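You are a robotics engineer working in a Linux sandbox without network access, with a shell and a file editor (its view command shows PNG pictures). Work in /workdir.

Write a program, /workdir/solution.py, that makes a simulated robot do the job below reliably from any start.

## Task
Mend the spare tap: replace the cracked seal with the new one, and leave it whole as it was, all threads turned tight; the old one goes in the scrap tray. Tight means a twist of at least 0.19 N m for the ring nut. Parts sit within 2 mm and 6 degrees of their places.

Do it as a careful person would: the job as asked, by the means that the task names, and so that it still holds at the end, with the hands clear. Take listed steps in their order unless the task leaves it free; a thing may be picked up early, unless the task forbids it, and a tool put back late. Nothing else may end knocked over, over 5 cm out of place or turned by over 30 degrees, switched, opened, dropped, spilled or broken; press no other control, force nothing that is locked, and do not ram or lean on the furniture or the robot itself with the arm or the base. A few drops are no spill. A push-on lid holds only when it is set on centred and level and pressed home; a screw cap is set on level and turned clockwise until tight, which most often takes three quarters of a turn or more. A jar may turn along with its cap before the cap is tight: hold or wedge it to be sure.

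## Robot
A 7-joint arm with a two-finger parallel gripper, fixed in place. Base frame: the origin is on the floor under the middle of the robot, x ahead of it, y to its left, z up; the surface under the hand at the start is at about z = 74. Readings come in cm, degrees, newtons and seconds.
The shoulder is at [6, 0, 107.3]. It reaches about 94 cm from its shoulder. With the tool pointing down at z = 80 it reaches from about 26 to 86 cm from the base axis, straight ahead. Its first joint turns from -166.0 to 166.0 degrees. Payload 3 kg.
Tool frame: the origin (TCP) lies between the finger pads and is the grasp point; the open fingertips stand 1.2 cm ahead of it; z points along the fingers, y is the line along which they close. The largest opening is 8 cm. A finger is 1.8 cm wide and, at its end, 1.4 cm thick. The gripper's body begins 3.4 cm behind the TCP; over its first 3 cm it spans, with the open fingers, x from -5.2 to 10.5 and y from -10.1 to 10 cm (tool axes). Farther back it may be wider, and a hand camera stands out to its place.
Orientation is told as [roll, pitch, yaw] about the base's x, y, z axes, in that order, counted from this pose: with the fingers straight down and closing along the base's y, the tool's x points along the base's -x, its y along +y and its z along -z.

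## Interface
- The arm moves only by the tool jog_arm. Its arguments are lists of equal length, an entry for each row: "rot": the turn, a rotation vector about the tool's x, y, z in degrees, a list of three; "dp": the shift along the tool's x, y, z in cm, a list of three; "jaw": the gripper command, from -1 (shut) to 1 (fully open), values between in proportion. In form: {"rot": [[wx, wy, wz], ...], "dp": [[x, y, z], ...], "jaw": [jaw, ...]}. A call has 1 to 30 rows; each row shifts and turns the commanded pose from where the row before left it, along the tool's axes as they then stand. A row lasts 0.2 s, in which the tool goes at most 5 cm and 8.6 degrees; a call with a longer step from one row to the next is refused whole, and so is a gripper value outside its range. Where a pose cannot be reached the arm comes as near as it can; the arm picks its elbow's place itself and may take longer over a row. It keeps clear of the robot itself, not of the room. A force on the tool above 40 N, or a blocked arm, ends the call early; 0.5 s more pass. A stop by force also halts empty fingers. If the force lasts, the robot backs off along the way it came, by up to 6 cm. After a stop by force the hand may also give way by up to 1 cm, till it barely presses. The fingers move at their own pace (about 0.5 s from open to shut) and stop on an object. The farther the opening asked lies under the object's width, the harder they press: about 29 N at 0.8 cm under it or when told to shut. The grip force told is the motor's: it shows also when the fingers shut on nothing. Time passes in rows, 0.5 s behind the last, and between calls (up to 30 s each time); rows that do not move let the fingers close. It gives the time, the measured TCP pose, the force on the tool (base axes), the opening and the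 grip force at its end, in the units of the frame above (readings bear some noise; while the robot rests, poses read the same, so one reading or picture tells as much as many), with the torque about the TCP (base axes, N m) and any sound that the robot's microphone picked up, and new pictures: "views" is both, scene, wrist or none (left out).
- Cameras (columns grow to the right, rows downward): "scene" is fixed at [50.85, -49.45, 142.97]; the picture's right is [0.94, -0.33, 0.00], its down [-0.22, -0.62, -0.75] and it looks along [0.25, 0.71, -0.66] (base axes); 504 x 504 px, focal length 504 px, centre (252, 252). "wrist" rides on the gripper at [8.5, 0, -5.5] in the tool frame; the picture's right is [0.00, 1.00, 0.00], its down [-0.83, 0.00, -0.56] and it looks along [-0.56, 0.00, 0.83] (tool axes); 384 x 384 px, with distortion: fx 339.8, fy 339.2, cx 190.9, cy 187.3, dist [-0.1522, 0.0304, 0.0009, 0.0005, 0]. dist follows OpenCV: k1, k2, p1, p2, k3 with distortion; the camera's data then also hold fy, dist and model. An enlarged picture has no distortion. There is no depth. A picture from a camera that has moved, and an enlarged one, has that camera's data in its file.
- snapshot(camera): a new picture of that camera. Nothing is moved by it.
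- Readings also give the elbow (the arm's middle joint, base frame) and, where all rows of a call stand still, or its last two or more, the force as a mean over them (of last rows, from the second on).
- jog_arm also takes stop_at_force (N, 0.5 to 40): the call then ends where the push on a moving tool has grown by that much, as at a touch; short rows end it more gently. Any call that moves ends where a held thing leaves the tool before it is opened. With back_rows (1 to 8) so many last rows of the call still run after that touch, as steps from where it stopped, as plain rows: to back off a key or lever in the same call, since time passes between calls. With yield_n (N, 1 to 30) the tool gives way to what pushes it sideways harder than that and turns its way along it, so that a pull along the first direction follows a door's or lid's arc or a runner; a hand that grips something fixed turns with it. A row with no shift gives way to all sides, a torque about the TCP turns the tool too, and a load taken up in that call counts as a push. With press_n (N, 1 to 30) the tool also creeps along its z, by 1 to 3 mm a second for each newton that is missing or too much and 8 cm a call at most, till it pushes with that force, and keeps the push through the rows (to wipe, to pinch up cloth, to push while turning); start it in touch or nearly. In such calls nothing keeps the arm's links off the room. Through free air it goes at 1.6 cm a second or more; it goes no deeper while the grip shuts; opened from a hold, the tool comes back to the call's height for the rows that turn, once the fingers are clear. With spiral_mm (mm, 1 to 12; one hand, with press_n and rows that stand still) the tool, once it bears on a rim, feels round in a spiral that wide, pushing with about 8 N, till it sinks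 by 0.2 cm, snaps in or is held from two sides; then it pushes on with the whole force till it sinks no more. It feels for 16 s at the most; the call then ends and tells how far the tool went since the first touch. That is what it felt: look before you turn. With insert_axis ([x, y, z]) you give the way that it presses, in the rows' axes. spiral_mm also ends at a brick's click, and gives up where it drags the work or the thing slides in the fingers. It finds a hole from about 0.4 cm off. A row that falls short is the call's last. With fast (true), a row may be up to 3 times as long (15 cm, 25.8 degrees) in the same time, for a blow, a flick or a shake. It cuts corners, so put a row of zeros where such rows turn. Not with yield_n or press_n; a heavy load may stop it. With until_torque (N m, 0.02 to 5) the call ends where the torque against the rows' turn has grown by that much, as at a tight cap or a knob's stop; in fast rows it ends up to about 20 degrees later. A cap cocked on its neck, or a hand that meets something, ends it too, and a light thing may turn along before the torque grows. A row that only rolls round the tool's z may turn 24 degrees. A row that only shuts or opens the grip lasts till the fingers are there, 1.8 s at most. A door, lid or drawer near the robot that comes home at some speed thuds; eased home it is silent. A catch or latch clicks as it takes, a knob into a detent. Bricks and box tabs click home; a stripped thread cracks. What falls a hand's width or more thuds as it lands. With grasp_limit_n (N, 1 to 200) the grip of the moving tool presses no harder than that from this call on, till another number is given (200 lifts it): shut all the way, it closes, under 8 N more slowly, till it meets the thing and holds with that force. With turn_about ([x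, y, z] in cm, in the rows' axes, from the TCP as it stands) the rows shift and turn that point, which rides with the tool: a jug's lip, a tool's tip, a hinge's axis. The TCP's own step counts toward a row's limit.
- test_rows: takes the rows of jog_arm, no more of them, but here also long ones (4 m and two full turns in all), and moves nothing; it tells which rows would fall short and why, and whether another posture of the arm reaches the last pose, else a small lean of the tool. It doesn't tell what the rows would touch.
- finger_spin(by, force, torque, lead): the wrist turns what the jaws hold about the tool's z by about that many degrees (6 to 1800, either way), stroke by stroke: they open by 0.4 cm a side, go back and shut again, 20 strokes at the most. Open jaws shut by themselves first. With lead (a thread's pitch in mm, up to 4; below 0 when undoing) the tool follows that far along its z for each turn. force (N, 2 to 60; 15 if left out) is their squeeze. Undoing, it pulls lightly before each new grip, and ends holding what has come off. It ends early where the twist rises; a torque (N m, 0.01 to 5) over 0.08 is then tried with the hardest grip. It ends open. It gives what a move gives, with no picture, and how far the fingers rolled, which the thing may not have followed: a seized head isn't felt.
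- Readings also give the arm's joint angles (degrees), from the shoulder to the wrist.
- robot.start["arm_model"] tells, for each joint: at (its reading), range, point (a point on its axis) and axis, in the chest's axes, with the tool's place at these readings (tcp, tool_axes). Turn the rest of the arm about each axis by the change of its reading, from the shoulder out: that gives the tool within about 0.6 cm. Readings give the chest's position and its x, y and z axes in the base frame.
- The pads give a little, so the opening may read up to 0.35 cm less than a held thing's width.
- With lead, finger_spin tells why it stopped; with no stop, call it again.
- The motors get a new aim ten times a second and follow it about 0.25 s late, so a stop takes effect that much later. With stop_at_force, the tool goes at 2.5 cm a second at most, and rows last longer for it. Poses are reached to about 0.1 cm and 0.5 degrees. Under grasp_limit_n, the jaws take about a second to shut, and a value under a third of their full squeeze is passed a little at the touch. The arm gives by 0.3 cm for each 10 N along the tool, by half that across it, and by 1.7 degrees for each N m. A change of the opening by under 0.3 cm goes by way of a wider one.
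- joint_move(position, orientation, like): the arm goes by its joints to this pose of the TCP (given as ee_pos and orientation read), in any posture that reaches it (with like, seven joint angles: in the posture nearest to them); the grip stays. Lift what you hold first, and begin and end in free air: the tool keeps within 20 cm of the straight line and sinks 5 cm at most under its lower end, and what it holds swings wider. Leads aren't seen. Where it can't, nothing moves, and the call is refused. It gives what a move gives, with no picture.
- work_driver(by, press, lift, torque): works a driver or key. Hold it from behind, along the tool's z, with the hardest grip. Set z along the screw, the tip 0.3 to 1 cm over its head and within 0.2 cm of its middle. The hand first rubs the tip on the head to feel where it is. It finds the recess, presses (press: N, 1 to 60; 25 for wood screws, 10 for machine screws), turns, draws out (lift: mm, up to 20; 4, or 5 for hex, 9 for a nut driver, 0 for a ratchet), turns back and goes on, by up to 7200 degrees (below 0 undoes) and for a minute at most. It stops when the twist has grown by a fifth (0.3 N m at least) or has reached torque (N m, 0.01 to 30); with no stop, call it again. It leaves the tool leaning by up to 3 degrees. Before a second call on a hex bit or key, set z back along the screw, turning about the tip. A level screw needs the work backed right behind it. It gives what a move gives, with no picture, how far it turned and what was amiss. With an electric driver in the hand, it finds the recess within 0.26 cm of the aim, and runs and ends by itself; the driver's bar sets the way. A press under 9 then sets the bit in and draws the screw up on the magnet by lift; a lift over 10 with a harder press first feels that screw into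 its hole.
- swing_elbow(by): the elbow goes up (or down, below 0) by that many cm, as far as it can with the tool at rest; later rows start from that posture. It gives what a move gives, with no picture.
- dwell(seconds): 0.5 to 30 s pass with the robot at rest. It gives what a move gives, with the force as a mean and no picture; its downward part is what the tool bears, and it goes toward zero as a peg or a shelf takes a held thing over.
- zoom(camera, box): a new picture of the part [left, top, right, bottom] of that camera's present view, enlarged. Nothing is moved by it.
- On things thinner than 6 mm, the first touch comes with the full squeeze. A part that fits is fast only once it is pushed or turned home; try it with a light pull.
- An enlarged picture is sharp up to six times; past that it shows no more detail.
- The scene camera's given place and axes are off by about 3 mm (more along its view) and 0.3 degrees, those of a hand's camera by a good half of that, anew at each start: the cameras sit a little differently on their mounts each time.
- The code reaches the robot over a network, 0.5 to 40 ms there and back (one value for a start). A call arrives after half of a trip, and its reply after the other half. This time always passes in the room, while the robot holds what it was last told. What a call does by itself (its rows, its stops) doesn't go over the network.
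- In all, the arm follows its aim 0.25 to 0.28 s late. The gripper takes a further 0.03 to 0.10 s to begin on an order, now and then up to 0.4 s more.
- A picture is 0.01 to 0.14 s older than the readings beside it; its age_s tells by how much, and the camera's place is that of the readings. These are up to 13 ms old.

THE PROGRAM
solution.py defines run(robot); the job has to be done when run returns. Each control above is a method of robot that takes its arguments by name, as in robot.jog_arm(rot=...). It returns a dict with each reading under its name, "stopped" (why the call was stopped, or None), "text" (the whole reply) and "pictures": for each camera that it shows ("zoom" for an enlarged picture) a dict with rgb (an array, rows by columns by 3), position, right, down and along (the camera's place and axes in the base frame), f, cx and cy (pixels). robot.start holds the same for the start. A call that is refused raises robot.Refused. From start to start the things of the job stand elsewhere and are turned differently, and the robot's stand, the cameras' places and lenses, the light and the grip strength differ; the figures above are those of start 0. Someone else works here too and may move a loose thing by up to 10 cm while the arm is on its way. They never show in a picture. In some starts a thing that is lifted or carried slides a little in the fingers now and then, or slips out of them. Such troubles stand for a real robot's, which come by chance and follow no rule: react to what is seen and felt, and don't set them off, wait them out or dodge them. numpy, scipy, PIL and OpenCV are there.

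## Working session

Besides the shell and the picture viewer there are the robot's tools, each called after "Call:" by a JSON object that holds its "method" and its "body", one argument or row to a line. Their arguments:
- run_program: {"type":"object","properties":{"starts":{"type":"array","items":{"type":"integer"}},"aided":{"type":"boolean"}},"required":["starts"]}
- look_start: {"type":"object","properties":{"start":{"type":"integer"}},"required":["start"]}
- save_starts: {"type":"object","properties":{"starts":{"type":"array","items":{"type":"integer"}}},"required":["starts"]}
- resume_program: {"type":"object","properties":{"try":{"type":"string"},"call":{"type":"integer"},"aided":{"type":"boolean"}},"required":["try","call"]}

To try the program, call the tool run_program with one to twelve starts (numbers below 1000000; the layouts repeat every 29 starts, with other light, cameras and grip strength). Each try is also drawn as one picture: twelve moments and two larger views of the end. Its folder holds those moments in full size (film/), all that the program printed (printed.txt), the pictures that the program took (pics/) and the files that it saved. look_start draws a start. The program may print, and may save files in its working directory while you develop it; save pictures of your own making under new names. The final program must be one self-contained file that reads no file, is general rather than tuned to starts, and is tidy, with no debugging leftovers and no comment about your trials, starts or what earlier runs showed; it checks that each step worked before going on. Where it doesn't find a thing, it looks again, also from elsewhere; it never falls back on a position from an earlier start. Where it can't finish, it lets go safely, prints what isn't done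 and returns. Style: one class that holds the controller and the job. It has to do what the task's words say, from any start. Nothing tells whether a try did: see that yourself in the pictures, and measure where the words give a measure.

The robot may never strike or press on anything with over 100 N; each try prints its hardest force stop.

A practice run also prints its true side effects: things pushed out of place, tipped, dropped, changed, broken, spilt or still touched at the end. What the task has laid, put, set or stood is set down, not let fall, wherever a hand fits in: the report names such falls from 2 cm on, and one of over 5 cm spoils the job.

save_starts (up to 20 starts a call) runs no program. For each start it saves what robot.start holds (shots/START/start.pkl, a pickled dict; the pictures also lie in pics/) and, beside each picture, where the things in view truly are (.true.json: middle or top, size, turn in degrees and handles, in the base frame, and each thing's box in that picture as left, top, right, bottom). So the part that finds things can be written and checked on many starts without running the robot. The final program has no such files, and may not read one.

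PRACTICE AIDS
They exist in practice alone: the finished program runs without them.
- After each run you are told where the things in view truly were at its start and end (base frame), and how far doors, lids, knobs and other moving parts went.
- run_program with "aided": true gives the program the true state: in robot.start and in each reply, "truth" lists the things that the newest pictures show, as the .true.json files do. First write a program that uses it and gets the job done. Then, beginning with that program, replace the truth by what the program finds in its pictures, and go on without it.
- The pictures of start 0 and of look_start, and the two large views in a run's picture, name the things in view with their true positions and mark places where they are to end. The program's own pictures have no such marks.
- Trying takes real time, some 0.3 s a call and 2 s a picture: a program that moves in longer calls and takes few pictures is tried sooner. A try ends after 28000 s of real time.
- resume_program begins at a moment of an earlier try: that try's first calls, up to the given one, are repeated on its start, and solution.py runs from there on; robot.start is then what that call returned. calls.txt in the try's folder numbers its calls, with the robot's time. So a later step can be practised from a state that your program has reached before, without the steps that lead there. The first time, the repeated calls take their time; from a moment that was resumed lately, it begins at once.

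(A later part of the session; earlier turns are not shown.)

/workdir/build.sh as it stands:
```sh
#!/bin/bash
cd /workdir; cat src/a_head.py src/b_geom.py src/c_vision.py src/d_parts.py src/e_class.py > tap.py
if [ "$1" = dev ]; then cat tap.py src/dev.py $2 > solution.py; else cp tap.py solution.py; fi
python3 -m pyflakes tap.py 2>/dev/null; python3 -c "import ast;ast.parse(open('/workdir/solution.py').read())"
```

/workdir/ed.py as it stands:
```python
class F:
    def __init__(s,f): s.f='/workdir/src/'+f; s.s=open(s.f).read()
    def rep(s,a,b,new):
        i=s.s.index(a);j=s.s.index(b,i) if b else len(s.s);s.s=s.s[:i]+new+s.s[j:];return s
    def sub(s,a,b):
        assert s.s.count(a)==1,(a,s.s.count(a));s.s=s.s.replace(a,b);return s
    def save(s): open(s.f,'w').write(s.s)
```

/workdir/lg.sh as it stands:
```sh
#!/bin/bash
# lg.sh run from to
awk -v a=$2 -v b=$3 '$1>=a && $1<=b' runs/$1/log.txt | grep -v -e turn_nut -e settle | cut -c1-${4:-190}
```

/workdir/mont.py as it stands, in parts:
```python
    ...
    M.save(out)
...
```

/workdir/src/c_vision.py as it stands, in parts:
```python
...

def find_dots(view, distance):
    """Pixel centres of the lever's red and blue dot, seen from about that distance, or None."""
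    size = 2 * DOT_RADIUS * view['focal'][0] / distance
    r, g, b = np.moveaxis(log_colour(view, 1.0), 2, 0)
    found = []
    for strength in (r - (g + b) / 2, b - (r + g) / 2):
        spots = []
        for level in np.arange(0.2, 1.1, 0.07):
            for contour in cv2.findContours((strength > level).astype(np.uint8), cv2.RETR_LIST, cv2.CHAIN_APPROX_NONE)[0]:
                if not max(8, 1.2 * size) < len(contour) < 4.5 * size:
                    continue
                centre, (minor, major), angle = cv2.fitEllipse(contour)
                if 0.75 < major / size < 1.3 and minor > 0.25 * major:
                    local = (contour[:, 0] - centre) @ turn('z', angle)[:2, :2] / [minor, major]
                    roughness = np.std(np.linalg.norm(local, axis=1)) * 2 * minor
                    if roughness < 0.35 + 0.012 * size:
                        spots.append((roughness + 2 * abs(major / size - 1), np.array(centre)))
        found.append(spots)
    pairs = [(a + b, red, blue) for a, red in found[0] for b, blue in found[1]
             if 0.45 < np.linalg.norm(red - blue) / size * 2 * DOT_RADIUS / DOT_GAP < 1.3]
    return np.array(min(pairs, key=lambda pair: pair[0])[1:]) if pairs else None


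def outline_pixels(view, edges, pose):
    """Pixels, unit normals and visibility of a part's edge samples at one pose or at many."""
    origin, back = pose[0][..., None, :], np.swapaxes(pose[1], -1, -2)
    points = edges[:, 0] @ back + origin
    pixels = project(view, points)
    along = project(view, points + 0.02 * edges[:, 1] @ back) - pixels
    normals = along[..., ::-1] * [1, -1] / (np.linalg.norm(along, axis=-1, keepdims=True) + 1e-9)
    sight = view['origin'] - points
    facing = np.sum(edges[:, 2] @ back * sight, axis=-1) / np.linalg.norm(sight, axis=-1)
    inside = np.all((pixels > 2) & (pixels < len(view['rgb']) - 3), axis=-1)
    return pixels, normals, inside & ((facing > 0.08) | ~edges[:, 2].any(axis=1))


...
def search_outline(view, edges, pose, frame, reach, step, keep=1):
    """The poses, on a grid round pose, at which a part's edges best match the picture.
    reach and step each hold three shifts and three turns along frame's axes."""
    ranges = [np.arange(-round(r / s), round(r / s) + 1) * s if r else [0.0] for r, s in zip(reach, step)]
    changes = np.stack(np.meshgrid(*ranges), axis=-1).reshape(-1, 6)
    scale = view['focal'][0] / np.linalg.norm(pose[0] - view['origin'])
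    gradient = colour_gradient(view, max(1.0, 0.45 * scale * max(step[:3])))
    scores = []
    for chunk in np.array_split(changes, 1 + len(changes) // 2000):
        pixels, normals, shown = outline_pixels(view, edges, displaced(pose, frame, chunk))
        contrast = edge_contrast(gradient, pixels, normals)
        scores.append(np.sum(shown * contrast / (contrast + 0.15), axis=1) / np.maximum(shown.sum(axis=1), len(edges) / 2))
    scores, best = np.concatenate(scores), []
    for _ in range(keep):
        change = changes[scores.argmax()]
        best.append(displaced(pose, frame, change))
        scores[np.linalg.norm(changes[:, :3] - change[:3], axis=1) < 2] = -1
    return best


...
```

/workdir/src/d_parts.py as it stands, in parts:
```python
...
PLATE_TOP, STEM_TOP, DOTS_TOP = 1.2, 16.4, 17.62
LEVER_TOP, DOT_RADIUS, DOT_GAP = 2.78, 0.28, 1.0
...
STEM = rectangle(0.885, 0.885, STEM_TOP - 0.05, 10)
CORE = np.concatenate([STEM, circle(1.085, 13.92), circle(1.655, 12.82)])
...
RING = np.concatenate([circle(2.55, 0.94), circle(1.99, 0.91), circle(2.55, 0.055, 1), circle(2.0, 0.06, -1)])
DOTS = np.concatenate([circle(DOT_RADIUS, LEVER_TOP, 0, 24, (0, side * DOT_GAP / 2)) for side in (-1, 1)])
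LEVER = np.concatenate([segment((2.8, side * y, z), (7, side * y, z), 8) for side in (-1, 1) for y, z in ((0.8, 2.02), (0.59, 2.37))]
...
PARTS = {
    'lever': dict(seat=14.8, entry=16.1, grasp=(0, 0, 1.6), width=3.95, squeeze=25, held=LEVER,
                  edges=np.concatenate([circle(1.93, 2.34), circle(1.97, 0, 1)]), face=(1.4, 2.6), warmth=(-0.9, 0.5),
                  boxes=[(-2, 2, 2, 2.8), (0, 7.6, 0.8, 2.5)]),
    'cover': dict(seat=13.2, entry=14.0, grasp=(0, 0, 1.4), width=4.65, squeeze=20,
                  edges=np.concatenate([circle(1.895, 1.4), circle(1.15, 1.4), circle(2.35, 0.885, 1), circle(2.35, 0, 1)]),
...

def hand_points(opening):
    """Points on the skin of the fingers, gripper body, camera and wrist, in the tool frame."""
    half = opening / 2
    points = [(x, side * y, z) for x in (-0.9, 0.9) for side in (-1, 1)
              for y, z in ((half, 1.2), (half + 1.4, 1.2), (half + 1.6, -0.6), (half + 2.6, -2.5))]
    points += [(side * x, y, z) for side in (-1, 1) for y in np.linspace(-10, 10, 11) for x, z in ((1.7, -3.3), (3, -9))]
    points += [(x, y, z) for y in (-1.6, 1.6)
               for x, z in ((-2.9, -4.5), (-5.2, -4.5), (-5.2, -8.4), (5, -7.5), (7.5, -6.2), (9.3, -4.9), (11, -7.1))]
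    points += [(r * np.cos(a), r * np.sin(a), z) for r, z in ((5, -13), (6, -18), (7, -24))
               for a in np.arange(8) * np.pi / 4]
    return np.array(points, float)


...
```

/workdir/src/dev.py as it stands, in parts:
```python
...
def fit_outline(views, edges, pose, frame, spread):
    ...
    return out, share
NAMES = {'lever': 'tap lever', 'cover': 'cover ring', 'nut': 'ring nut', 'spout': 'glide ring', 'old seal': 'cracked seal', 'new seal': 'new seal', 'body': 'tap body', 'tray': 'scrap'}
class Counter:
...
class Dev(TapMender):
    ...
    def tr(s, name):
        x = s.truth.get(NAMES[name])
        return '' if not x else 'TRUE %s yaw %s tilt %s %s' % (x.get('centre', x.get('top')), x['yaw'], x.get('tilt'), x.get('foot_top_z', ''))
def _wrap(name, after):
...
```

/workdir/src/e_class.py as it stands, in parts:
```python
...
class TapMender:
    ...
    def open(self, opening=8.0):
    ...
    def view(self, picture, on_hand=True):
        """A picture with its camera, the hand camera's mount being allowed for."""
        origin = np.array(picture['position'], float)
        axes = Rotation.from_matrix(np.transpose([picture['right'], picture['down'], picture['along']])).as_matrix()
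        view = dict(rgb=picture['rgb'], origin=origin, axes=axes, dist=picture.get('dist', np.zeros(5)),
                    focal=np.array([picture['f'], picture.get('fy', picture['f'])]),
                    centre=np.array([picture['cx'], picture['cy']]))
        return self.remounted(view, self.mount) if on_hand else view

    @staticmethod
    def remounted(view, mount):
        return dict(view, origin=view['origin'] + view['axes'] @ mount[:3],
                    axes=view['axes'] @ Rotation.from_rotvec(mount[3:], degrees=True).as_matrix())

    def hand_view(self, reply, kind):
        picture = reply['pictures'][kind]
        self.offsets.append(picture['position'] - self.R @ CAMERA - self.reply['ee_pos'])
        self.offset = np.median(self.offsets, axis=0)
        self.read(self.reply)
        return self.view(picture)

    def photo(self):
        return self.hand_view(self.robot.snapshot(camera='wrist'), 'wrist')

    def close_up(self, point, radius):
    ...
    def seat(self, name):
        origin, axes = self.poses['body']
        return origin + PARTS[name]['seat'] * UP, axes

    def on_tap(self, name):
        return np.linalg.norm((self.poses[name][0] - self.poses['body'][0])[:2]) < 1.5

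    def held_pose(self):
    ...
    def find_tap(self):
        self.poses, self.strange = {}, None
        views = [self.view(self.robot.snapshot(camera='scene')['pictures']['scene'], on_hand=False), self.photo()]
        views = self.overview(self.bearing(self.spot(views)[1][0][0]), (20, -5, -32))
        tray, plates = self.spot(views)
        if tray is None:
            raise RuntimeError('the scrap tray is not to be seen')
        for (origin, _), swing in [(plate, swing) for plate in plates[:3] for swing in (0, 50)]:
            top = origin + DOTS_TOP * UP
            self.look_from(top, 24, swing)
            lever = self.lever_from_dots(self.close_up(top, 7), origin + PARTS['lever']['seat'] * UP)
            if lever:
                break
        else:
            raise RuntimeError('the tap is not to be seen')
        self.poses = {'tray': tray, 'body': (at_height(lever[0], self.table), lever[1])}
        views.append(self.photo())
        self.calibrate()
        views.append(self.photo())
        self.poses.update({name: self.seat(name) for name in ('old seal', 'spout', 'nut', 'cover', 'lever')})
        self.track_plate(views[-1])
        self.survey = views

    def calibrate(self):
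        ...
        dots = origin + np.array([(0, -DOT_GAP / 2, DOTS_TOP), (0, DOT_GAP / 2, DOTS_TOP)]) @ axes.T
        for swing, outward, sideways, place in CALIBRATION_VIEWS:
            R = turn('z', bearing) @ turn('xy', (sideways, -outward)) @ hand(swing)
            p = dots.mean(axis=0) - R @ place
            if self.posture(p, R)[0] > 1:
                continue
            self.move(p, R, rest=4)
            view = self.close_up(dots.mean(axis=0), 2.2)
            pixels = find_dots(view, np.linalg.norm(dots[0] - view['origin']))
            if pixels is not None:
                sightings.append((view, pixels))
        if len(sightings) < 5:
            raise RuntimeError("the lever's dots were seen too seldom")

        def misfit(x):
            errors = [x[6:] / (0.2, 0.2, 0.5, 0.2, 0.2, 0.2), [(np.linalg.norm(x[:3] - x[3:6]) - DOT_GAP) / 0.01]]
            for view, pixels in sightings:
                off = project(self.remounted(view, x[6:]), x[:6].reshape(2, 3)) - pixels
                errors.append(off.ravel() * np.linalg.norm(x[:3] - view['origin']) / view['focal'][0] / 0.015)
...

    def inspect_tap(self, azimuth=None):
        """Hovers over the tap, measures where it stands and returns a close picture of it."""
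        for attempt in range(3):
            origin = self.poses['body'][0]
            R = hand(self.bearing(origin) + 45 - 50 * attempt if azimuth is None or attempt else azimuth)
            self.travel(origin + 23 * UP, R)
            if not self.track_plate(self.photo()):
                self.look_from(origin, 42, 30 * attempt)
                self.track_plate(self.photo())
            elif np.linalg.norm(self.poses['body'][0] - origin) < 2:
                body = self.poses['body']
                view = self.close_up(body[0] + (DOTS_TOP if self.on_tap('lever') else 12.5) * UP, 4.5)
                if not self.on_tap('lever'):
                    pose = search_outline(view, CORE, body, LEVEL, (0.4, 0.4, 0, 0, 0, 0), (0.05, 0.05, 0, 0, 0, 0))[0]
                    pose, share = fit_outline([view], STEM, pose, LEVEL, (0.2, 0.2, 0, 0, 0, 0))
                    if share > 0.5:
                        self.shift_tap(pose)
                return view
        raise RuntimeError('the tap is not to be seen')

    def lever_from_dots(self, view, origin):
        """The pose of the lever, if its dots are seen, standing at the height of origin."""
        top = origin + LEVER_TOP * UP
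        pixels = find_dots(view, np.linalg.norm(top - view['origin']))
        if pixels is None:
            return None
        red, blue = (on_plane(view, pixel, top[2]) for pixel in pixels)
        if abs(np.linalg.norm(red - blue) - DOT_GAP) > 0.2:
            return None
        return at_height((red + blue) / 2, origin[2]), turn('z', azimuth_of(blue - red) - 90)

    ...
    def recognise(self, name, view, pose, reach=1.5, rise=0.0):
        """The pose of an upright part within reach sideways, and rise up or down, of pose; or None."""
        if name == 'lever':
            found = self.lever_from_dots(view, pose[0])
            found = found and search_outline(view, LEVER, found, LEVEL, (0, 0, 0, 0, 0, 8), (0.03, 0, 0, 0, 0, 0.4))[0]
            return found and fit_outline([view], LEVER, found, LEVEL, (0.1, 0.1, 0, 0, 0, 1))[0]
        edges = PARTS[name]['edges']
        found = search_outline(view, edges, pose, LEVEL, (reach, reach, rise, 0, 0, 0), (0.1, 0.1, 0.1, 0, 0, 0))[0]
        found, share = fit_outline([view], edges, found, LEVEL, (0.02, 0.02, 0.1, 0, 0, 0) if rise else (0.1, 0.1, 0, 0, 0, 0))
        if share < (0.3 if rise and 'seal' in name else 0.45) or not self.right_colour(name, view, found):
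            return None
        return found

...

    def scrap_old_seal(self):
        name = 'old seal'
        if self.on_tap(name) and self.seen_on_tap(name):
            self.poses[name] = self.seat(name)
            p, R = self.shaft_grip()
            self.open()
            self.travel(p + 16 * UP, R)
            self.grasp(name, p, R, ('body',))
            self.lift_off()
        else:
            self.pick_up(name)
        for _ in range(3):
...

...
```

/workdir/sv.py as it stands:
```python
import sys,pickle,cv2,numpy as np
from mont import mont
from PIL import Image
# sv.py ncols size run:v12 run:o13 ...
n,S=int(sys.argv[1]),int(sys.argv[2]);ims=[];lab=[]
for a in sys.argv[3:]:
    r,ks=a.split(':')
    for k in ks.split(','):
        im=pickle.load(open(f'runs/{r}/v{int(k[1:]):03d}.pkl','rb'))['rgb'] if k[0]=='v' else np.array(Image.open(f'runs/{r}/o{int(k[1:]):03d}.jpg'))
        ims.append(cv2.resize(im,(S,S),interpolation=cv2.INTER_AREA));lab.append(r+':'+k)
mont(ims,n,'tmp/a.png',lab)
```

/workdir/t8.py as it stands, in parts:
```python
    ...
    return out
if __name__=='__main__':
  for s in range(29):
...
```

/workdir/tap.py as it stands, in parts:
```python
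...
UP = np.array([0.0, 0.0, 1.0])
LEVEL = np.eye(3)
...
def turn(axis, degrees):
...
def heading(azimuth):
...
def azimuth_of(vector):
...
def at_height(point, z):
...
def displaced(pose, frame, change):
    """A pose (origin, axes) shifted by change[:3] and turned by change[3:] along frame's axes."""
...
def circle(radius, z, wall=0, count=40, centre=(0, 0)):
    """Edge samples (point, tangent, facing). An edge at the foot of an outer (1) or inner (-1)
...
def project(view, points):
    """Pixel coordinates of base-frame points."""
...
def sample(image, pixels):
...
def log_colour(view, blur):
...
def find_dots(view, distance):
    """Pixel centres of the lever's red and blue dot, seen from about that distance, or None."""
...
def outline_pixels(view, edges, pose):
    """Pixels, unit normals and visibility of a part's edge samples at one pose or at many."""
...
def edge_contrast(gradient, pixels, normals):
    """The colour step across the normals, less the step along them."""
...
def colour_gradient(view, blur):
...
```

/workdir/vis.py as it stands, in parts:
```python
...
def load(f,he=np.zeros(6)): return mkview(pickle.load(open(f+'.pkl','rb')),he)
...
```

View /workdir/tmp/a.png

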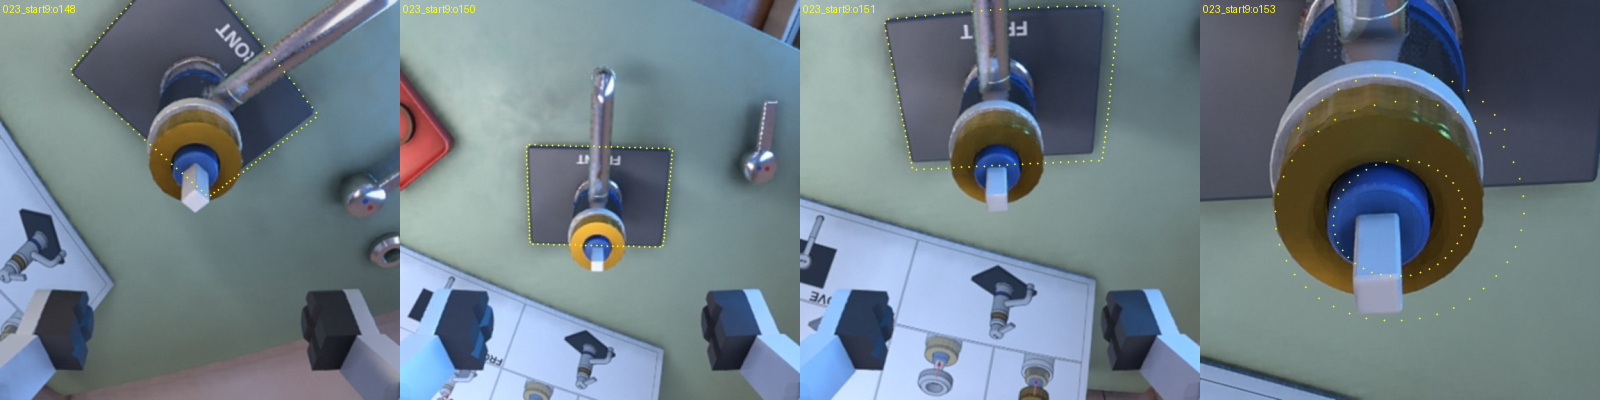

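```bash
cd /workdir && grep -e 'hunt' -e 'confirm.*False' -e 'seen_on_tap.*False' runs/023_start{0,3,4,5,6,7,8,10,12}/log.txt | cut -c10-170; for s in 0 3 4 5 6 7 8 10 12; do echo "== $s"; grep -e ' grasp ' -e 'measure_hold' runs/023_start$s/log.txt | sed -E 's/err \[[^]]*\] F \[[^]]*\]//; s/ -> .*//; s/ q \[.*//; s/\{\}//' | awk '{$1=""; print}' | paste -sd'|' | sed 's/| grasp/\n/g; s/measure_hold [a-z]* \(seal\)\?//g; s/pitch/p/g'; done
```

```text
start0/log.txt: 223.8   confirm nut False [56.61 19.6  73.99] az 126.8 TRUE [56.6, 19.7, 74.8] yaw 137.0 tilt 0 [74.0, 75.7] 
start0/log.txt: 230.1   hunt nut [56.62 19.56 73.99] az 126.8 TRUE [56.6, 19.7, 74.8] yaw 137.0 tilt 0 [74.0, 75.7] [1.7s]
start3/log.txt: 233.0   seen_on_tap spout False [64.31 17.58 79.53] az -114.2 dz 0.00 TRUE [64.4, 17.5, 85.1] yaw -24.0 tilt 2 [84.5, 85.7] 
start7/log.txt: 244.8   seen_on_tap spout False [ 9.11 69.93 79.56] az 170.4 dz 0.00 TRUE [8.9, 69.9, 85.1] yaw -99.0 tilt 2 [84.5, 85.7] 
start7/log.txt: 604.6   confirm lever False [31.15 43.92 74.06] az 170.6 TRUE [21.9, 48.9, 75.4] yaw -101.0 tilt 0 [74.0, 76.8] 
start7/log.txt: 610.5   hunt lever [24.69 48.41 74.06] az 170.0 TRUE [21.9, 48.8, 75.4] yaw -100.0 tilt 0 [74.0, 76.8] 
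start10/log.txt: 229.3   seen_on_tap spout False [71.65 10.49 79.5 ] az -151.2 dz 0.00 TRUE [71.7, 10.5, 85.1] yaw -61.0 tilt 2 [84.5, 85.7] 
start12/log.txt: 229.0   confirm nut False [52.22 42.27 74.01] az 125.3 TRUE [52.3, 42.3, 74.8] yaw 129.0 tilt 0 [74.0, 75.7] 
start12/log.txt: 234.9   hunt nut [52.24 42.27 74.01] az 125.3 TRUE [52.3, 42.3, 74.8] yaw 129.0 tilt 0 [74.0, 75.7] [1.8s]
start12/log.txt: 239.0   seen_on_tap spout False [70.16 22.33 79.51] az -141.1 dz 0.00 TRUE [70.2, 22.4, 85.1] yaw -51.0 tilt 2 [84.5, 85.7] 
start12/log.txt: 592.5   confirm cover False [64.06 40.37 74.01] az 64.5 TRUE [57.8, 45.8, 74.7] yaw -45.0 tilt 0 [74.0, 75.4] 
start12/log.txt: 597.2   hunt cover [57.8  45.77 74.01] az 64.5 TRUE [57.8, 45.8, 74.7] yaw -45.0 tilt 0 [74.0, 75.4] [1.6s]
== 0
 grasp lever [ 0. -0. 1.66] p 0.1 w 3.93| [ 0.01 -0.01 1.65] p 0.2 w 3.93
 cover [0.02 0. 1.37] p 0.4 w 4.57| [-0.06 0.01 1.38] p 0.3 w 4.57
 nut [-0.03 0. 1.9 ] p -0.2 w 4.65| [-0.08 0.01 1.83] p 0.1 w 4.60
 spout [3.71 0. 5.02] p 16.3 w 1.87| [ 3.43 -0.03 5.62] p 19.6 w 1.84
 old seal [-0.68 -0. 0.72] p 69.9 w 5.01|  [-0.63 0. 0.77] p 68.5 w 5.01
 new seal [-1. -0. 1.35] p 45.4 w 5.00|  [-1. 0. 1.31] p 45.2 w 5.00|  [-1.65 -0.02 1.31] p 68.3 w 4.98|  [-1.66 -0.02 1.29] p 68.0 w 4.98|  [-1.81 -0.01 1.35] p 68.6 w 4.94
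 new seal [-1.02 0. 1.4 ] p 44.8 w 5.01|  [-1.03 -0.01 1.41] p 44.6 w 5.01
 spout [3.77 0. 5.01] p 16.0 w 1.88| [ 3.7 -0.04 4.97] p 16.2 w 1.88
 nut [-0.01 -0. 1.82] p 0.2 w 4.66| [-0.02 -0.02 1.83] p 0.3 w 4.66
 cover [-0.03 -0. 1.45] p 0.3 w 4.62| [-0.02 0.01 1.48] p 0.2 w 4.62
 lever [-0.01 0. 1.62] p -0.4 w 3.93| [-0.01 -0.01 1.62] p -0.4 w 3.93
== 3
 grasp lever [ 0.02 -0. 1.58] p -0.1 w 3.93| [0.02 0. 1.58] p -0.1 w 3.93
 cover [-0.03 -0. 1.4 ] p 0.1 w 4.63| [-0.05 0.01 1.41] p -0.2 w 4.63
 nut [-0.03 0. 1.86] p -0.1 w 4.66| [-0.02 0. 1.81] p -1.8 w 4.64
 spout [ 3.74 -0. 5.05] p 15.9 w 1.86
 spout [3.81 0. 5.01] p 16.0 w 1.84| [3.81 0.07 5.26] p 16.2 w 1.84
 old seal [-0.66 -0. 0.69] p 69.8 w 5.02|  [-0.69 0.05 0.65] p 70.5 w 5.03
 new seal [-0.99 0. 1.33] p 45.1 w 5.05|  [-1.02 0.04 1.33] p 45.4 w 5.05
 spout [3.76 0. 5.01] p 16.1 w 1.87| [3.67 0. 5.02] p 17.0 w 1.87
 nut [-0.02 0. 1.83] p 0.2 w 4.68| [-0.07 -0.01 1.85] p 0.4 w 4.63
 cover [ 0.02 -0. 1.42] p -0.1 w 4.60| [0.03 0.03 1.42] p -0.3 w 4.60
 lever [ 0.01 -0. 1.63] p 0.0 w 3.93| [0.01 0.01 1.62] p -0.1 w 3.93
== 4
 grasp lever [0.03 0. 1.61] p -0.3 w 3.94| [ 0.04 -0.05 1.61] p -0.2 w 3.94
 cover [-0.06 -0. 1.37] p 0.2 w 4.59| [-0.07 -0. 1.39] p 0.2 w 4.59
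 nut [-0.01 -0. 1.93] p -0.0 w 4.59| [-0.05 -0.02 1.93] p 0.4 w 4.67
 spout [3.77 0. 5.04] p 16.2 w 1.87| [ 3.82 -0.03 5.25] p 15.7 w 1.87
 old seal [-0.69 -0. 0.72] p 70.0 w 5.02|  [-0.67 -0. 0.76] p 69.6 w 5.02
 new seal [-1.02 0. 1.4 ] p 45.2 w 5.01|  [-1.05 0.01 1.39] p 45.4 w 5.01
 spout [ 3.74 -0. 5.05] p 16.0 w 1.89| [ 3.67 -0.05 5.03] p 16.6 w 1.89
 nut [-0.01 -0. 1.84] p 0.5 w 4.62| [-0.04 -0.03 1.86] p 0.9 w 4.62
 cover [-0.04 0. 1.35] p 0.1 w 4.57| [-0.01 -0.01 1.34] p 0.1 w 4.57
 lever [-0.01 0. 1.6 ] p 0.0 w 3.91| [-0.01 -0.01 1.6 ] p 0.0 w 3.91
== 5
 grasp lever [-0.01 -0. 1.58] p 0.1 w 3.92| !! measure_hold RuntimeError('the lever is not seen as it should sit in the fingers')| [-0.02 -0.01 1.58] p 0.1 w 3.92
 lever [ 0.02 -0. 1.53] p -0.1 w 3.91| [ 0.02 -0.01 1.52] p -0.2 w 3.91
 cover [-0.04 0. 1.34] p -0.4 w 4.60| [-0.04 -0.01 1.3 ] p -0.7 w 4.60
 nut [-0.01 0. 1.88] p -0.3 w 4.67| [-0. -0. 1.84] p -0.4 w 4.66
 spout [ 3.76 -0. 5.08] p 16.2 w 1.83| [ 3.81 -0.02 5.15] p 15.0 w 1.83
 old seal [-0.65 -0. 0.74] p 70.0 w 4.99|  [-0.64 -0.03 0.8 ] p 68.4 w 4.99
 new seal [-1.01 -0. 1.37] p 45.2 w 5.05|  [-0.99 -0.02 1.34] p 45.3 w 5.05
 spout [3.76 0. 5.1 ] p 16.0 w 1.86| [ 3.71 -0.05 5.09] p 16.2 w 1.86
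 nut [-0.1 0. 1.81] p 0.0 w 4.66| [-0.16 0.01 1.82] p 0.2 w 4.66
 cover [-0.02 -0. 1.35] p 0.0 w 4.60| [0. 0.02 1.35] p -0.1 w 4.60
 lever [-0.08 0. 1.55] p 0.0 w 3.93| [-0.08 -0. 1.54] p 0.0 w 3.93
== 6
 grasp lever [0.05 0. 1.61] p -0.3 w 3.93| [0.05 0.01 1.61] p -0.3 w 3.93
 cover [ 0.03 -0. 1.37] p -0.3 w 4.57| [0.02 0.01 1.43] p -0.3 w 4.57
 nut [-0.02 0. 1.84] p 0.2 w 4.59| [ 0.06 -0.03 1.81] p 0.1 w 4.57
 spout [ 3.74 -0. 5.04] p 16.1 w 1.84| [ 3.82 -0.08 5.14] p 16.0 w 1.84
 old seal [-0.66 0. 0.74] p 70.0 w 5.05|  [-0.66 0.02 0.77] p 68.5 w 5.05
 new seal [-1.07 0. 1.44] p 44.9 w 5.05|  [-1.03 0.01 1.4 ] p 45.1 w 5.05
 spout [ 3.74 -0. 4.98] p 16.0 w 1.84| [3.67 0.03 4.99] p 16.2 w 1.84
 nut [ 0.02 -0. 1.88] p -0.1 w 4.67| [ 0.02 -0.03 1.89] p 0.2 w 4.67
 cover [ 0.04 -0. 1.43] p -0.2 w 4.63| [0.06 0.02 1.44] p -0.3 w 4.63
 lever [-0.02 0. 1.59] p 0.1 w 3.94| [-0.02 0.01 1.58] p 0.1 w 3.94
== 7
 grasp lever [0.02 0. 1.59] p -0.2 w 3.96| [ 0.02 -0.02 1.59] p -0.1 w 3.96
 cover [ 0.06 -0. 1.41] p -0.5 w 4.57| [0.06 0. 1.44] p -0.5 w 4.57
 nut [0.04 0. 1.89] p -0.2 w 4.63| [-0.05 0.01 1.72] p 0.3 w 4.67
 spout [3.8 0. 5.05] p 16.0 w 1.83| [4.02 0.02 5.03] p 14.1 w 1.83
 old seal [-0.71 -0. 0.7 ] p 70.4 w 4.98|  [-0.7 -0.02 0.66] p 70.2 w 4.99
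 new seal [-1.04 -0. 1.28] p 44.6 w 4.97|  [-1.06 0. 1.27] p 45.0 w 4.97
 spout [ 3.73 -0. 4.98] p 16.0 w 1.85| [ 3.68 -0. 4.99] p 16.4 w 1.85
 nut [0. 0. 1.79] p -0.1 w 4.64| [-0.02 -0.01 1.75] p 0.2 w 4.64
 cover [ 0. -0. 1.37] p 0.0 w 4.57| [-0.02 -0.02 1.37] p 0.0 w 4.57
 lever [ 0.05 -0. 1.62] p 0.1 w 3.95| [ 0.04 -0.04 1.61] p 0.0 w 3.95| [ 0.05 -0.01 1.61] p 0.1 w 3.95
== 8
 grasp lever [-0.06 -0. 1.56] p 0.0 w 3.91| [-0.05 -0.03 1.56] p 0.1 w 3.91
 cover [ 0.02 -0. 1.38] p 0.0 w 4.57| [ 0.01 -0.03 1.39] p 0.1 w 4.57
 nut [ 0.01 -0. 1.85] p 0.0 w 4.62| [-0.01 -0.02 1.85] p -0.5 w 4.59
 spout [ 3.73 -0. 5.08] p 16.4 w 1.83| [ 3.74 -0.08 5.31] p 16.5 w 1.83
 old seal [-0.65 0. 0.66] p 70.3 w 5.04|  [-0.63 -0.01 0.67] p 69.0 w 5.03
 new seal [-1.07 -0. 1.28] p 45.0 w 5.00|  [-1.05 0. 1.3 ] p 46.0 w 5.00
 spout [3.74 0. 5.02] p 16.0 w 1.86| [ 3.72 -0.02 5.04] p 16.2 w 1.86
 nut [-0.04 0. 1.87] p 0.1 w 4.65| [-0.03 0.01 1.83] p 0.1 w 4.65
 cover [-0.05 -0. 1.39] p -0.1 w 4.64| [-0.04 0. 1.37] p -0.1 w 4.64
 lever [ 0.03 -0. 1.58] p -0.1 w 3.94| [0.04 0. 1.58] p 0.1 w 3.94
== 10
 grasp lever [-0.03 -0. 1.55] p 0.0 w 3.92| [-0.03 0. 1.55] p 0.1 w 3.92
 cover [ 0.02 -0. 1.37] p -0.1 w 4.63| [ 0.03 -0. 1.37] p -0.3 w 4.63
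 nut [-0.01 0. 1.83] p -0.2 w 4.67| [-0. 0. 1.92] p 0.1 w 4.58
 spout [ 3.76 -0. 5.04] p 15.8 w 1.87| [3.95 0. 5. ] p 14.1 w 1.87
 old seal [-0.65 -0. 0.82] p 70.0 w 4.98|  [-0.63 0.01 0.76] p 68.7 w 4.98
 new seal [-1.07 -0. 1.36] p 45.0 w 4.94|  [-1.03 0.03 1.35] p 45.8 w 4.94|  [-1.02 -0. 1.32] p 45.4 w 4.94
 new seal [-1.04 -0. 1.33] p 45.0 w 5.01|  [-1.01 -0.03 1.28] p 45.1 w 5.01
 spout [3.74 0. 4.97] p 15.8 w 1.85| [3.72 0.03 4.94] p 16.1 w 1.85| [3.7 0.04 4.97] p 16.2 w 1.85
 nut [0.03 0. 1.82] p -0.4 w 4.68| [0.04 0.01 1.83] p -0.4 w 4.68
 cover [ 0. -0. 1.39] p 0.3 w 4.58| [-0.06 -0. 1.38] p 0.3 w 4.58
 lever [-0.01 -0. 1.6 ] p 0.1 w 3.95| [-0.01 0.02 1.6 ] p 0.0 w 3.95
== 12
 grasp lever [ 0.02 -0. 1.62] p -0.1 w 3.93| [0.03 0.02 1.62] p 0.0 w 3.93
 cover [-0.03 0. 1.36] p 0.0 w 4.63| [-0.06 -0.04 1.41] p 0.1 w 4.63
 nut [ 0.03 -0. 1.97] p 0.1 w 4.66| [-0.08 -0.03 1.9 ] p -0.1 w 4.69
 spout [ 3.67 -0. 5.02] p 16.2 w 1.84| [ 3.74 -0.03 5.08] p 15.7 w 1.84
 old seal [-0.64 -0. 0.68] p 70.0 w 4.99|  [-0.64 -0. 0.65] p 68.8 w 4.99
 new seal [-1.06 -0. 1.35] p 44.9 w 4.97|  [-1.08 0.01 1.34] p 44.9 w 4.97
 spout [ 3.78 -0. 4.99] p 15.9 w 1.87| [ 3.73 -0.01 5. ] p 16.3 w 1.87
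 nut [-0.04 0. 1.89] p 0.1 w 4.65| [-0.06 -0.01 1.94] p 0.4 w 4.65| !! grasp RuntimeError('the fingers shut to 0.0 cm instead of on the cover')
 cover [-0. -0. 1.4] p 0.2 w 4.64| [-0.05 -0.05 1.45] p 0.3 w 4.64
 lever [-0. 0. 1.55] p 0.0 w 3.92| [-0. -0.02 1.55] p 0.0 w 3.92
```

```bash
cd /workdir; cat > t22.py <<'E'
from dims import *
import glob,time,tap
def search(view, edges, pose, frame, reach, step, keep=1):
    ranges = [np.arange(-round(r / s), round(r / s) + 1) * s if r else [0.0] for r, s in zip(reach, step)]
    changes = np.stack(np.meshgrid(*ranges), axis=-1).reshape(-1, 6)
    scale = view['focal'][0] / np.linalg.norm(pose[0] - view['origin'])
    gradient = colour_gradient(view, max(1.0, 0.45 * scale * max(step[:3])))
    scores = []
    for chunk in np.array_split(changes, 1 + len(changes) // 2000):
        pixels, normals, shown = outline_pixels(view, edges, displaced(pose, frame, chunk))
        contrast = edge_contrast(gradient, pixels, normals)
        scores.append(np.sum(shown * contrast / (contrast + 0.15), axis=1) / np.maximum(shown.sum(axis=1), len(edges) / 2))
    scores, best = np.concatenate(scores), []
    for _ in range(keep):
        change = changes[scores.argmax()]
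        best.append(displaced(pose, frame, change))
        scores[np.linalg.norm(changes[:, :3] - change[:3], axis=1) < min(2,np.ptp(edges[:,0,0])/2)] = -1
    return best
DOT=circle(DOT_RADIUS,0,0,24)
def dots2(view,top,reach,dbg=False):
    colour=log_colour(view,1.0);spots=[]
    for pose in search(view,DOT,(top,LEVEL),LEVEL,(reach,reach,0,0,0,0),(.05,)*6,14):
        (centre,_),share=fit_outline([view],DOT,pose,LEVEL,(.05,.05,0,0,0,0))
        r,g,b=np.median(sample(colour,project(view,centre+0.6*DOT[:,0])),axis=0)
        spots.append((centre,share,r-(g+b)/2,b-(r+g)/2))
    pairs=[(a[1]+b[1]+min(a[2],.6)+min(b[3],.6)-3*abs(np.linalg.norm(a[0]-b[0])-DOT_GAP),a,b) for a in spots for b in spots if a[2]>.1 and b[3]>.1 and abs(np.linalg.norm(a[0]-b[0])-DOT_GAP)<.15]
    if not pairs: return None
    return max(pairs,key=lambda p:p[0])
if __name__=='__main__':
  from multiprocessing import Pool
  def job(R):
    out=[]
    for f in sorted(glob.glob(R+'/v*.pkl')):
        v=pickle.load(open(f,'rb'));T=v['truth'].get('tap lever')
        if v['held']=='lever' or v['focal'][0]<400 or not T: continue
        y=T['yaw']-90;top=at_height(np.array(T['centre'])-2.75*heading(y),T['foot_top_z'][1]-.03)
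        px=project(v,top)
        if px.min()<25 or px.max()>359: continue
        t=time.time();r=dots2(v,top+[.3,-.3,0],1.5 if v['focal'][0]>900 else 4);t=time.time()-t
        old=find_dots(v,np.linalg.norm(top-v['origin']))
        if r is None: out.append((f,None,old is not None));continue
        s,a,b=r;mid=(a[0]+b[0])/2
        d=np.abs(project(v,np.array([a[0],b[0]]))-old).max()*np.linalg.norm(top-v['origin'])/v['focal'][0] if old is not None else np.nan
        out.append((f,[np.linalg.norm((mid-top)[:2]),a[1],b[1],a[2],b[3],np.linalg.norm(a[0]-b[0]),d,t],old is not None))
    return out
  with Pool(8) as P: res=sum(P.map(job,sorted(glob.glob('runs/02[13]_start*'))),[])
  A=np.array([r[1] for r in res if r[1]]);print(len(res),len(A),'old found',sum(r[2] for r in res))
  print(np.nanpercentile(A,[0,1,5,50,95,99,100],axis=0))
  for r in res:
    if r[1] is None or r[1][0]>.9 or min(r[1][1:3])<.6 or r[1][6]>.04: print(r[0],r[1] and np.array(r[1]),r[2])
E
nproc; OMP_NUM_THREADS=1 python3 t22.py
```

```text
2
305 294 old found 270
[[ 0.006  0.5    0.25   0.108  0.268  0.867  0.002  0.904]
 [ 0.036  0.789  0.705  0.186  0.446  0.949  0.003  0.926]
 [ 0.059  0.875  0.819  0.513  0.5    0.966  0.005  1.572]
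 [ 0.185  1.     1.     0.986  0.977  1.     0.011  5.567]
 [ 0.461  1.     1.     1.176  1.122  1.02   0.031  9.675]
 [ 0.574  1.     1.     1.247  1.134  1.033  0.043 10.699]
 [ 3.798  1.     1.     1.256  1.138  1.044  0.075 11.038]]
runs/021_start10/v005.pkl [0.196 1.    0.833 0.818 0.575 0.997 0.048 9.501] True
runs/021_start10/v014.pkl None False
runs/021_start4/v014.pkl None False
runs/021_start5/v014.pkl None False
runs/023_start0/v062.pkl [3.798 0.5   0.25  0.571 0.268 0.867   nan 8.998] False
runs/023_start10/v014.pkl None False
runs/023_start11/v017.pkl [0.202 0.833 1.    0.499 0.472 0.984 0.075 7.563] True
runs/023_start12/v014.pkl None False
runs/023_start12/v053.pkl None False
runs/023_start3/v057.pkl None False
runs/023_start4/v014.pkl None False
runs/023_start4/v026.pkl None False
runs/023_start5/v014.pkl None False
runs/023_start7/v017.pkl [0.061 0.958 0.917 0.66  0.446 0.984 0.042 4.402] True
runs/023_start7/v060.pkl [0.15  1.    0.958 0.875 0.577 1.    0.043 2.698] True
runs/023_start9/v162.pkl None False
```

```bash
cd /workdir && cat > tmp/e1.py <<'E'
from ed import F
v=F('c_vision.py')
v.rep('def find_dots(','def outline_pixels','')
v.sub("axis=1) < 2] = -1","axis=1) < min(2, np.ptp(edges[:, 0, 0]) / 2)] = -1")
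v.s=v.s.rstrip()+'''


def tint(view, points):
    """Logarithms of red, green and blue at base-frame points."""
    return sample(log_colour(view, 0.7), project(view, points)).T


'''
v.save()
d=F('d_parts.py')
d.sub('''DOTS = np.concatenate([circle(DOT_RADIUS, LEVER_TOP, 0, 24, (0, side * DOT_GAP / 2)) for side in (-1, 1)])''','''DOT = circle(DOT_RADIUS, 0, 0, 24)
DOTS = np.concatenate([circle(DOT_RADIUS, LEVER_TOP, 0, 24, (0, side * DOT_GAP / 2)) for side in (-1, 1)])''')
d.sub('''def hand_points(''','''def find_dots(view, top, reach):
    """The places of the lever's red and blue dot, lying level within reach of top; or None."""
    reds, blues = [], []
    for pose in search_outline(view, DOT, (top, LEVEL), LEVEL, (reach, reach, 0, 0, 0, 0), (0.06,) * 6, 14):
        r, g, b = np.median(tint(view, pose[0] + 0.6 * DOT[:, 0]), axis=1)
        for spots, strength in ((reds, r - (g + b) / 2), (blues, b - (r + g) / 2)):
            if strength > 0.15:
                (centre, _), share = fit_outline([view], DOT, pose, LEVEL, (0.05, 0.05, 0, 0, 0, 0))
                if share > 0.6:
                    spots.append((share + min(strength, 0.6), centre))
    pairs = [(a + b, red, blue) for a, red in reds for b, blue in blues if abs(np.linalg.norm(red - blue) - DOT_GAP) < 0.15]
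    return np.array(max(pairs, key=lambda pair: pair[0])[1:]) if pairs else None


def unhidden(edges, view, pose, tap):
    """Those edge samples of a part that the bare core of the tap does not hide."""
    points = edges[:, 0] @ pose[1].T + pose[0]
    rays = view['origin'] - points
    path = points - tap + np.linspace(0.3, 13, 60)[:, None, None] * rays / rays[:, 2:]
    radius = np.select([path[..., 2] < z for z in (12.8, 14, STEM_TOP)], (1.95, 1.08, 0.6))
    return edges[np.all(np.linalg.norm(path[..., :2], axis=-1) >= radius, axis=0)]


def hand_points(''')
d.save()
f=F('e_class.py')
f.sub('''            pixels = find_dots(view, np.linalg.norm(dots[0] - view['origin']))
            if pixels is not None:
                sightings.append((view, pixels))''','''            seen = find_dots(view, dots.mean(axis=0), 2)
            if seen is not None:
                sightings.append((view, project(view, seen)))''')
f.rep('''    def lever_from_dots(''','''    @staticmethod
    def right_colour''','''    @staticmethod
    def lever_from_dots(view, origin, reach):
        """The pose of the lever, if its dots are seen, standing within reach of origin at its height."""
        dots = find_dots(view, origin + LEVER_TOP * UP, reach)
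        if dots is not None:
            return at_height(dots.mean(axis=0), origin[2]), turn('z', azimuth_of(dots[1] - dots[0]) - 90)

''')
f.sub("origin + PARTS['lever']['seat'] * UP)\n","origin + PARTS['lever']['seat'] * UP, 5)\n")
f.sub("self.lever_from_dots(view, pose[0])","self.lever_from_dots(view, pose[0], reach + 1)")
f.rep('''        origin, axes = self.poses['body']
        for name in [name for name in self.poses if self.on_tap(name)]:''','''    def inspect_tap''','''        origin, axes = self.poses['body']
        spin = turn('z', azimuth_of(pose[1][:, 0]) - azimuth_of(axes[:, 0]))
        for name in [name for name in self.poses if self.on_tap(name)]:
            self.poses[name] = pose[0] + self.poses[name][0] - origin, spin @ self.poses[name][1]

''')
f.save()
E
PYTHONPATH=. python3 tmp/e1.py; ./build.sh dev; cat > t23.py <<'E'
from dims import *
import glob,re
rows={}
for R in sorted(glob.glob('runs/023_start*')):
    last=None;seen=set();tapview=None
    for l in open(R+'/log.txt'):
        m=re.search(r'fit o\d+ v(\d+) (\d+)',l)
        if m: last=int(m[1])
        m=re.search(r'seen_on_tap (cover|nut|spout|old seal|new seal)',l)
        n=m[1] if m else ('none' if 'inspect_tap' in l and prev.find('scrap_old_seal')>=0 else None)
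        if 'fit' not in l: prev=l
        if not n or (R.endswith('t9') and last>160): continue
        if (n,float(l.split()[0])>400) in seen: continue
        seen.add((n,float(l.split()[0])>400))
        v=pickle.load(open(f'{R}/v{last:03d}.pkl','rb'));body=v['poses']['body'];b=body[0]
        E=unhidden(STEM,v,body,b)
        p=search_outline(v,CORE,body,LEVEL,(.4,.4,0,0,0,0),(.05,.05,0,0,0,0))[0];p,sh=fit_outline([v],STEM,p,LEVEL,(.2,.2,0,0,0,0));b=p[0]
        out=[]
        for h in ('cover','nut','spout','old seal','new seal'):
            s=b+PARTS[h]['seat']*UP;E=unhidden(PARTS[h]['edges'],v,(s,LEVEL),b)
            p=search_outline(v,E,(s+.6*UP,LEVEL),LEVEL,(0,0,.9,0,0,0),(.1,)*6)[0];p,sh=fit_outline([v],E,p,LEVEL,(.05,.05,.1,0,0,0))
            E=unhidden(circle(*PARTS[h]['face']),v,p,b);r,g,bl=tint(v,E[:,0]+p[0]);lo,hi=PARTS[h]['warmth']
            col=np.mean((r-bl>lo)&(r-bl<hi)&(g-(r+bl)/2<(0.6 if h=='nut' else .06)))
            out.append((sh,col,p[0][2]-s[2],np.median(r-bl),np.median(g-(r+bl)/2),np.median(g)))
        rows.setdefault(n,[]).append(out)
for n,A in rows.items():
    A=np.array(A);print(n,len(A))
    for k,h in enumerate(('cover','nut','spout','old seal','new seal')):
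        print('   %-9s'%h,'share %.2f..%.2f'%(A[:,k,0].min(),A[:,k,0].max()),'col %.2f..%.2f'%(A[:,k,1].min(),A[:,k,1].max()),'both(max of min) %.2f'%np.minimum(A[:,k,0],A[:,k,1]).max(),*(['dz/warm/green/lum',A[:,k,2:].min(0),A[:,k,2:].max(0)] if h==n else []))
E
python3 t23.py
```

```text
cover 20
   cover     share 0.94..1.00 col 1.00..1.00 both(max of min) 1.00 dz/warm/green/lum [-0.02  -0.152 -0.132  3.651] [ 0.076  0.056 -0.089  4.466]
   nut       share 0.41..0.71 col 0.00..0.00 both(max of min) 0.00
   spout     share 0.39..0.73 col 0.44..1.00 both(max of min) 0.68
   old seal  share 0.29..0.55 col 0.00..0.08 both(max of min) 0.08
   new seal  share 0.29..0.55 col 0.00..0.71 both(max of min) 0.50
nut 20
   cover     share 0.31..0.43 col 0.06..0.21 both(max of min) 0.21
   nut       share 0.88..0.99 col 0.97..1.00 both(max of min) 0.99 dz/warm/green/lum [-0.031  1.006  0.273  3.539] [0.033 1.276 0.319 4.529]
   spout     share 0.33..0.65 col 0.03..0.76 both(max of min) 0.65
   old seal  share 0.25..0.48 col 0.00..0.04 both(max of min) 0.04
   new seal  share 0.25..0.48 col 0.00..0.67 both(max of min) 0.47
spout 21
   cover     share 0.37..0.49 col 0.15..0.53 both(max of min) 0.44
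   nut       share 0.17..0.49 col 0.34..0.50 both(max of min) 0.45
   spout     share 0.64..0.86 col 1.00..1.00 both(max of min) 0.86 dz/warm/green/lum [-0.084 -0.204 -0.071  4.554] [ 0.171 -0.066 -0.022  5.205]
   old seal  share 0.25..0.48 col 0.00..0.00 both(max of min) 0.00
   new seal  share 0.25..0.48 col 0.00..0.71 both(max of min) 0.48
old seal 10
   cover     share 0.41..0.52 col 0.47..0.68 both(max of min) 0.50
   nut       share 0.37..0.62 col 0.24..0.37 both(max of min) 0.37
   spout     share 0.18..0.33 col 0.48..0.71 both(max of min) 0.33
   old seal  share 0.45..0.88 col 0.96..1.00 both(max of min) 0.88 dz/warm/green/lum [-0.302  0.289 -0.089  3.496] [ 0.26   0.437 -0.037  4.232]
   new seal  share 0.45..0.88 col 0.00..0.00 both(max of min) 0.00
none 10
   cover     share 0.31..0.36 col 0.09..0.50 both(max of min) 0.33
   nut       share 0.25..0.39 col 0.29..0.37 both(max of min) 0.37
   spout     share 0.20..0.30 col 0.50..0.71 both(max of min) 0.30
   old seal  share 0.37..0.53 col 0.00..0.25 both(max of min) 0.25
   new seal  share 0.37..0.53 col 0.04..0.20 both(max of min) 0.20
new seal 10
   cover     share 0.43..0.53 col 0.38..0.64 both(max of min) 0.53
   nut       share 0.40..0.62 col 0.24..0.40 both(max of min) 0.40
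   spout     share 0.15..0.30 col 0.48..0.74 both(max of min) 0.30
   old seal  share 0.46..0.88 col 0.00..0.00 both(max of min) 0.00
   new seal  share 0.46..0.88 col 0.96..1.00 both(max of min) 0.88 dz/warm/green/lum [-0.287 -1.093 -0.107  3.898] [ 1.504 -0.906 -0.049  4.543]
```

```bash
cd /workdir && cat > t24.py <<'E'
from dims import *
import glob,re
rows={}
for R in sorted(glob.glob('runs/02[13]_start*')):
    last=None
    for l in open(R+'/log.txt'):
        m=re.search(r'fit o\d+ v(\d+) (\d+) \[(.*)\] az (\S+) .* share (\S+)',l)
        if m and m[2]!='48': last=m
        m=re.search(r'confirm (cover|nut|spout|old seal|new seal|lever) (\w+)',l)
        if not m or not last: continue
        h=m[1];p=np.array(last[3].split(),float)
        if p[2]>75 : continue
        v=pickle.load(open(f'{R}/v{int(last[1]):03d}.pkl','rb'))
        r,g,bl=tint(v,circle(*PARTS[h]['face'])[:,0]+p);lo,hi=PARTS[h]['warmth']
        col=np.mean((r-bl>lo)&(r-bl<hi)&(g-(r+bl)/2<(0.6 if h=='nut' else .06)))
        if m[2]=='False': print(R,l[:60],last[0][:10],last[5],col)
        else: rows.setdefault(h,[]).append((float(last[5]),col,np.median(r-bl),np.median(g-(r+bl)/2),np.median(g)))
        last=None
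for n,A in rows.items(): A=np.array(A);print(n,len(A),A.min(0),np.median(A,0),A.max(0))
E
python3 t24.py
```

```text
runs/023_start0  223.8   confirm nut False [56.61 19.6  73.99] az 126.8 TRUE fit o015 v 1.00 0.0
runs/023_start11   65.7   confirm lever False [16.69 66.24 88.82] az 166.5 TR fit o002 v 0.79 0.625
runs/023_start11  100.1   confirm lever False [16.69 66.24 88.82] az 166.4 TR fit o004 v 0.80 0.575
runs/023_start11  135.6   confirm lever False [16.69 66.24 88.82] az 166.5 TR fit o006 v 0.76 0.7
runs/023_start11  172.4   confirm lever False [16.69 66.24 88.82] az 166.6 TR fit o008 v 0.73 0.725
runs/023_start12  229.0   confirm nut False [52.22 42.27 74.01] az 125.3 TRUE fit o015 v 0.92 0.25
runs/023_start12  592.5   confirm cover False [64.06 40.37 74.01] az 64.5 TRU fit o052 v 0.00 1.0
runs/023_start9   99.4   confirm lever False [56.88 37.6  79.97] az -162.0 T fit o007 v 0.93 0.775
lever 38 [ 0.76   0.9   -0.261 -0.11   4.296] [ 0.84   1.    -0.184 -0.081  4.594] [ 0.91   1.     0.015 -0.045  4.804]
cover 37 [ 0.94   1.    -0.105 -0.13   3.729] [ 0.97   1.     0.011 -0.099  4.379] [ 1.     1.     0.1   -0.081  4.612]
new seal 25 [ 0.94   0.8   -1.282 -0.1    3.894] [ 0.99   1.    -1.118 -0.077  4.526] [ 1.     1.    -0.981 -0.04   4.663]
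spout 20 [ 0.83   1.    -0.273 -0.068  4.44 ] [ 0.9    1.    -0.084 -0.041  5.224] [ 0.97   1.     0.022 -0.01   5.472]
old seal 10 [ 0.87   1.     0.368 -0.079  3.728] [ 0.91   1.     0.472 -0.052  4.317] [ 0.96   1.     0.589 -0.026  4.542]
nut 19 [0.8   0.425 0.47  0.246 4.044] [0.96  1.    1.156 0.3   4.621] [1.    1.    1.307 0.377 5.032]
```

```bash
cd /workdir && python3 sv.py 4 400 023_start0:o15 023_start12:o15 020_start2:v20,v22; cat runs/020_start2/log.txt | sed -n 9,22p | cut -c1-200
```

```text
  69.6   parking_place ('[64.68 24.45 73.95] az 177.0', 'clear 4.0') 
  74.6   STOP [64.73 24.58 95.65] [0.3, 0.8, 0.3] [0.01, 0.01, 0.0] 0.03 stopped in row 9: the held thing left the tool; the commanded pose is 
  74.6   !! take_off RuntimeError('the lever left the fingers')
  76.5  clear_hand  
  78.7   confirm lever False [64.77 24.58 94.1 ] az 176.9 TRUE [75.5, 43.6, 75.4] yaw 20.0 tilt 180 [74.0, 76.8] 
  96.3    !! hunt RuntimeError('the lever is not to be seen')
  96.3   !! take_off RuntimeError('the lever is not to be seen')
  99.2  clear_hand  
 105.1   confirm lever False [64.77 24.58 94.1 ] az 176.9 TRUE [75.5, 43.6, 75.4] yaw 20.0 tilt 180 [74.0, 76.8] 
 122.6    !! hunt RuntimeError('the lever is not to be seen')
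 122.6   !! take_off RuntimeError('the lever is not to be seen')
 125.5  clear_hand  
 131.2   confirm lever False [64.77 24.58 94.1 ] az 176.9 TRUE [75.5, 43.6, 75.4] yaw 20.0 tilt 180 [74.0, 76.8] 
 149.1    !! hunt RuntimeError('the lever is not to be seen')
```

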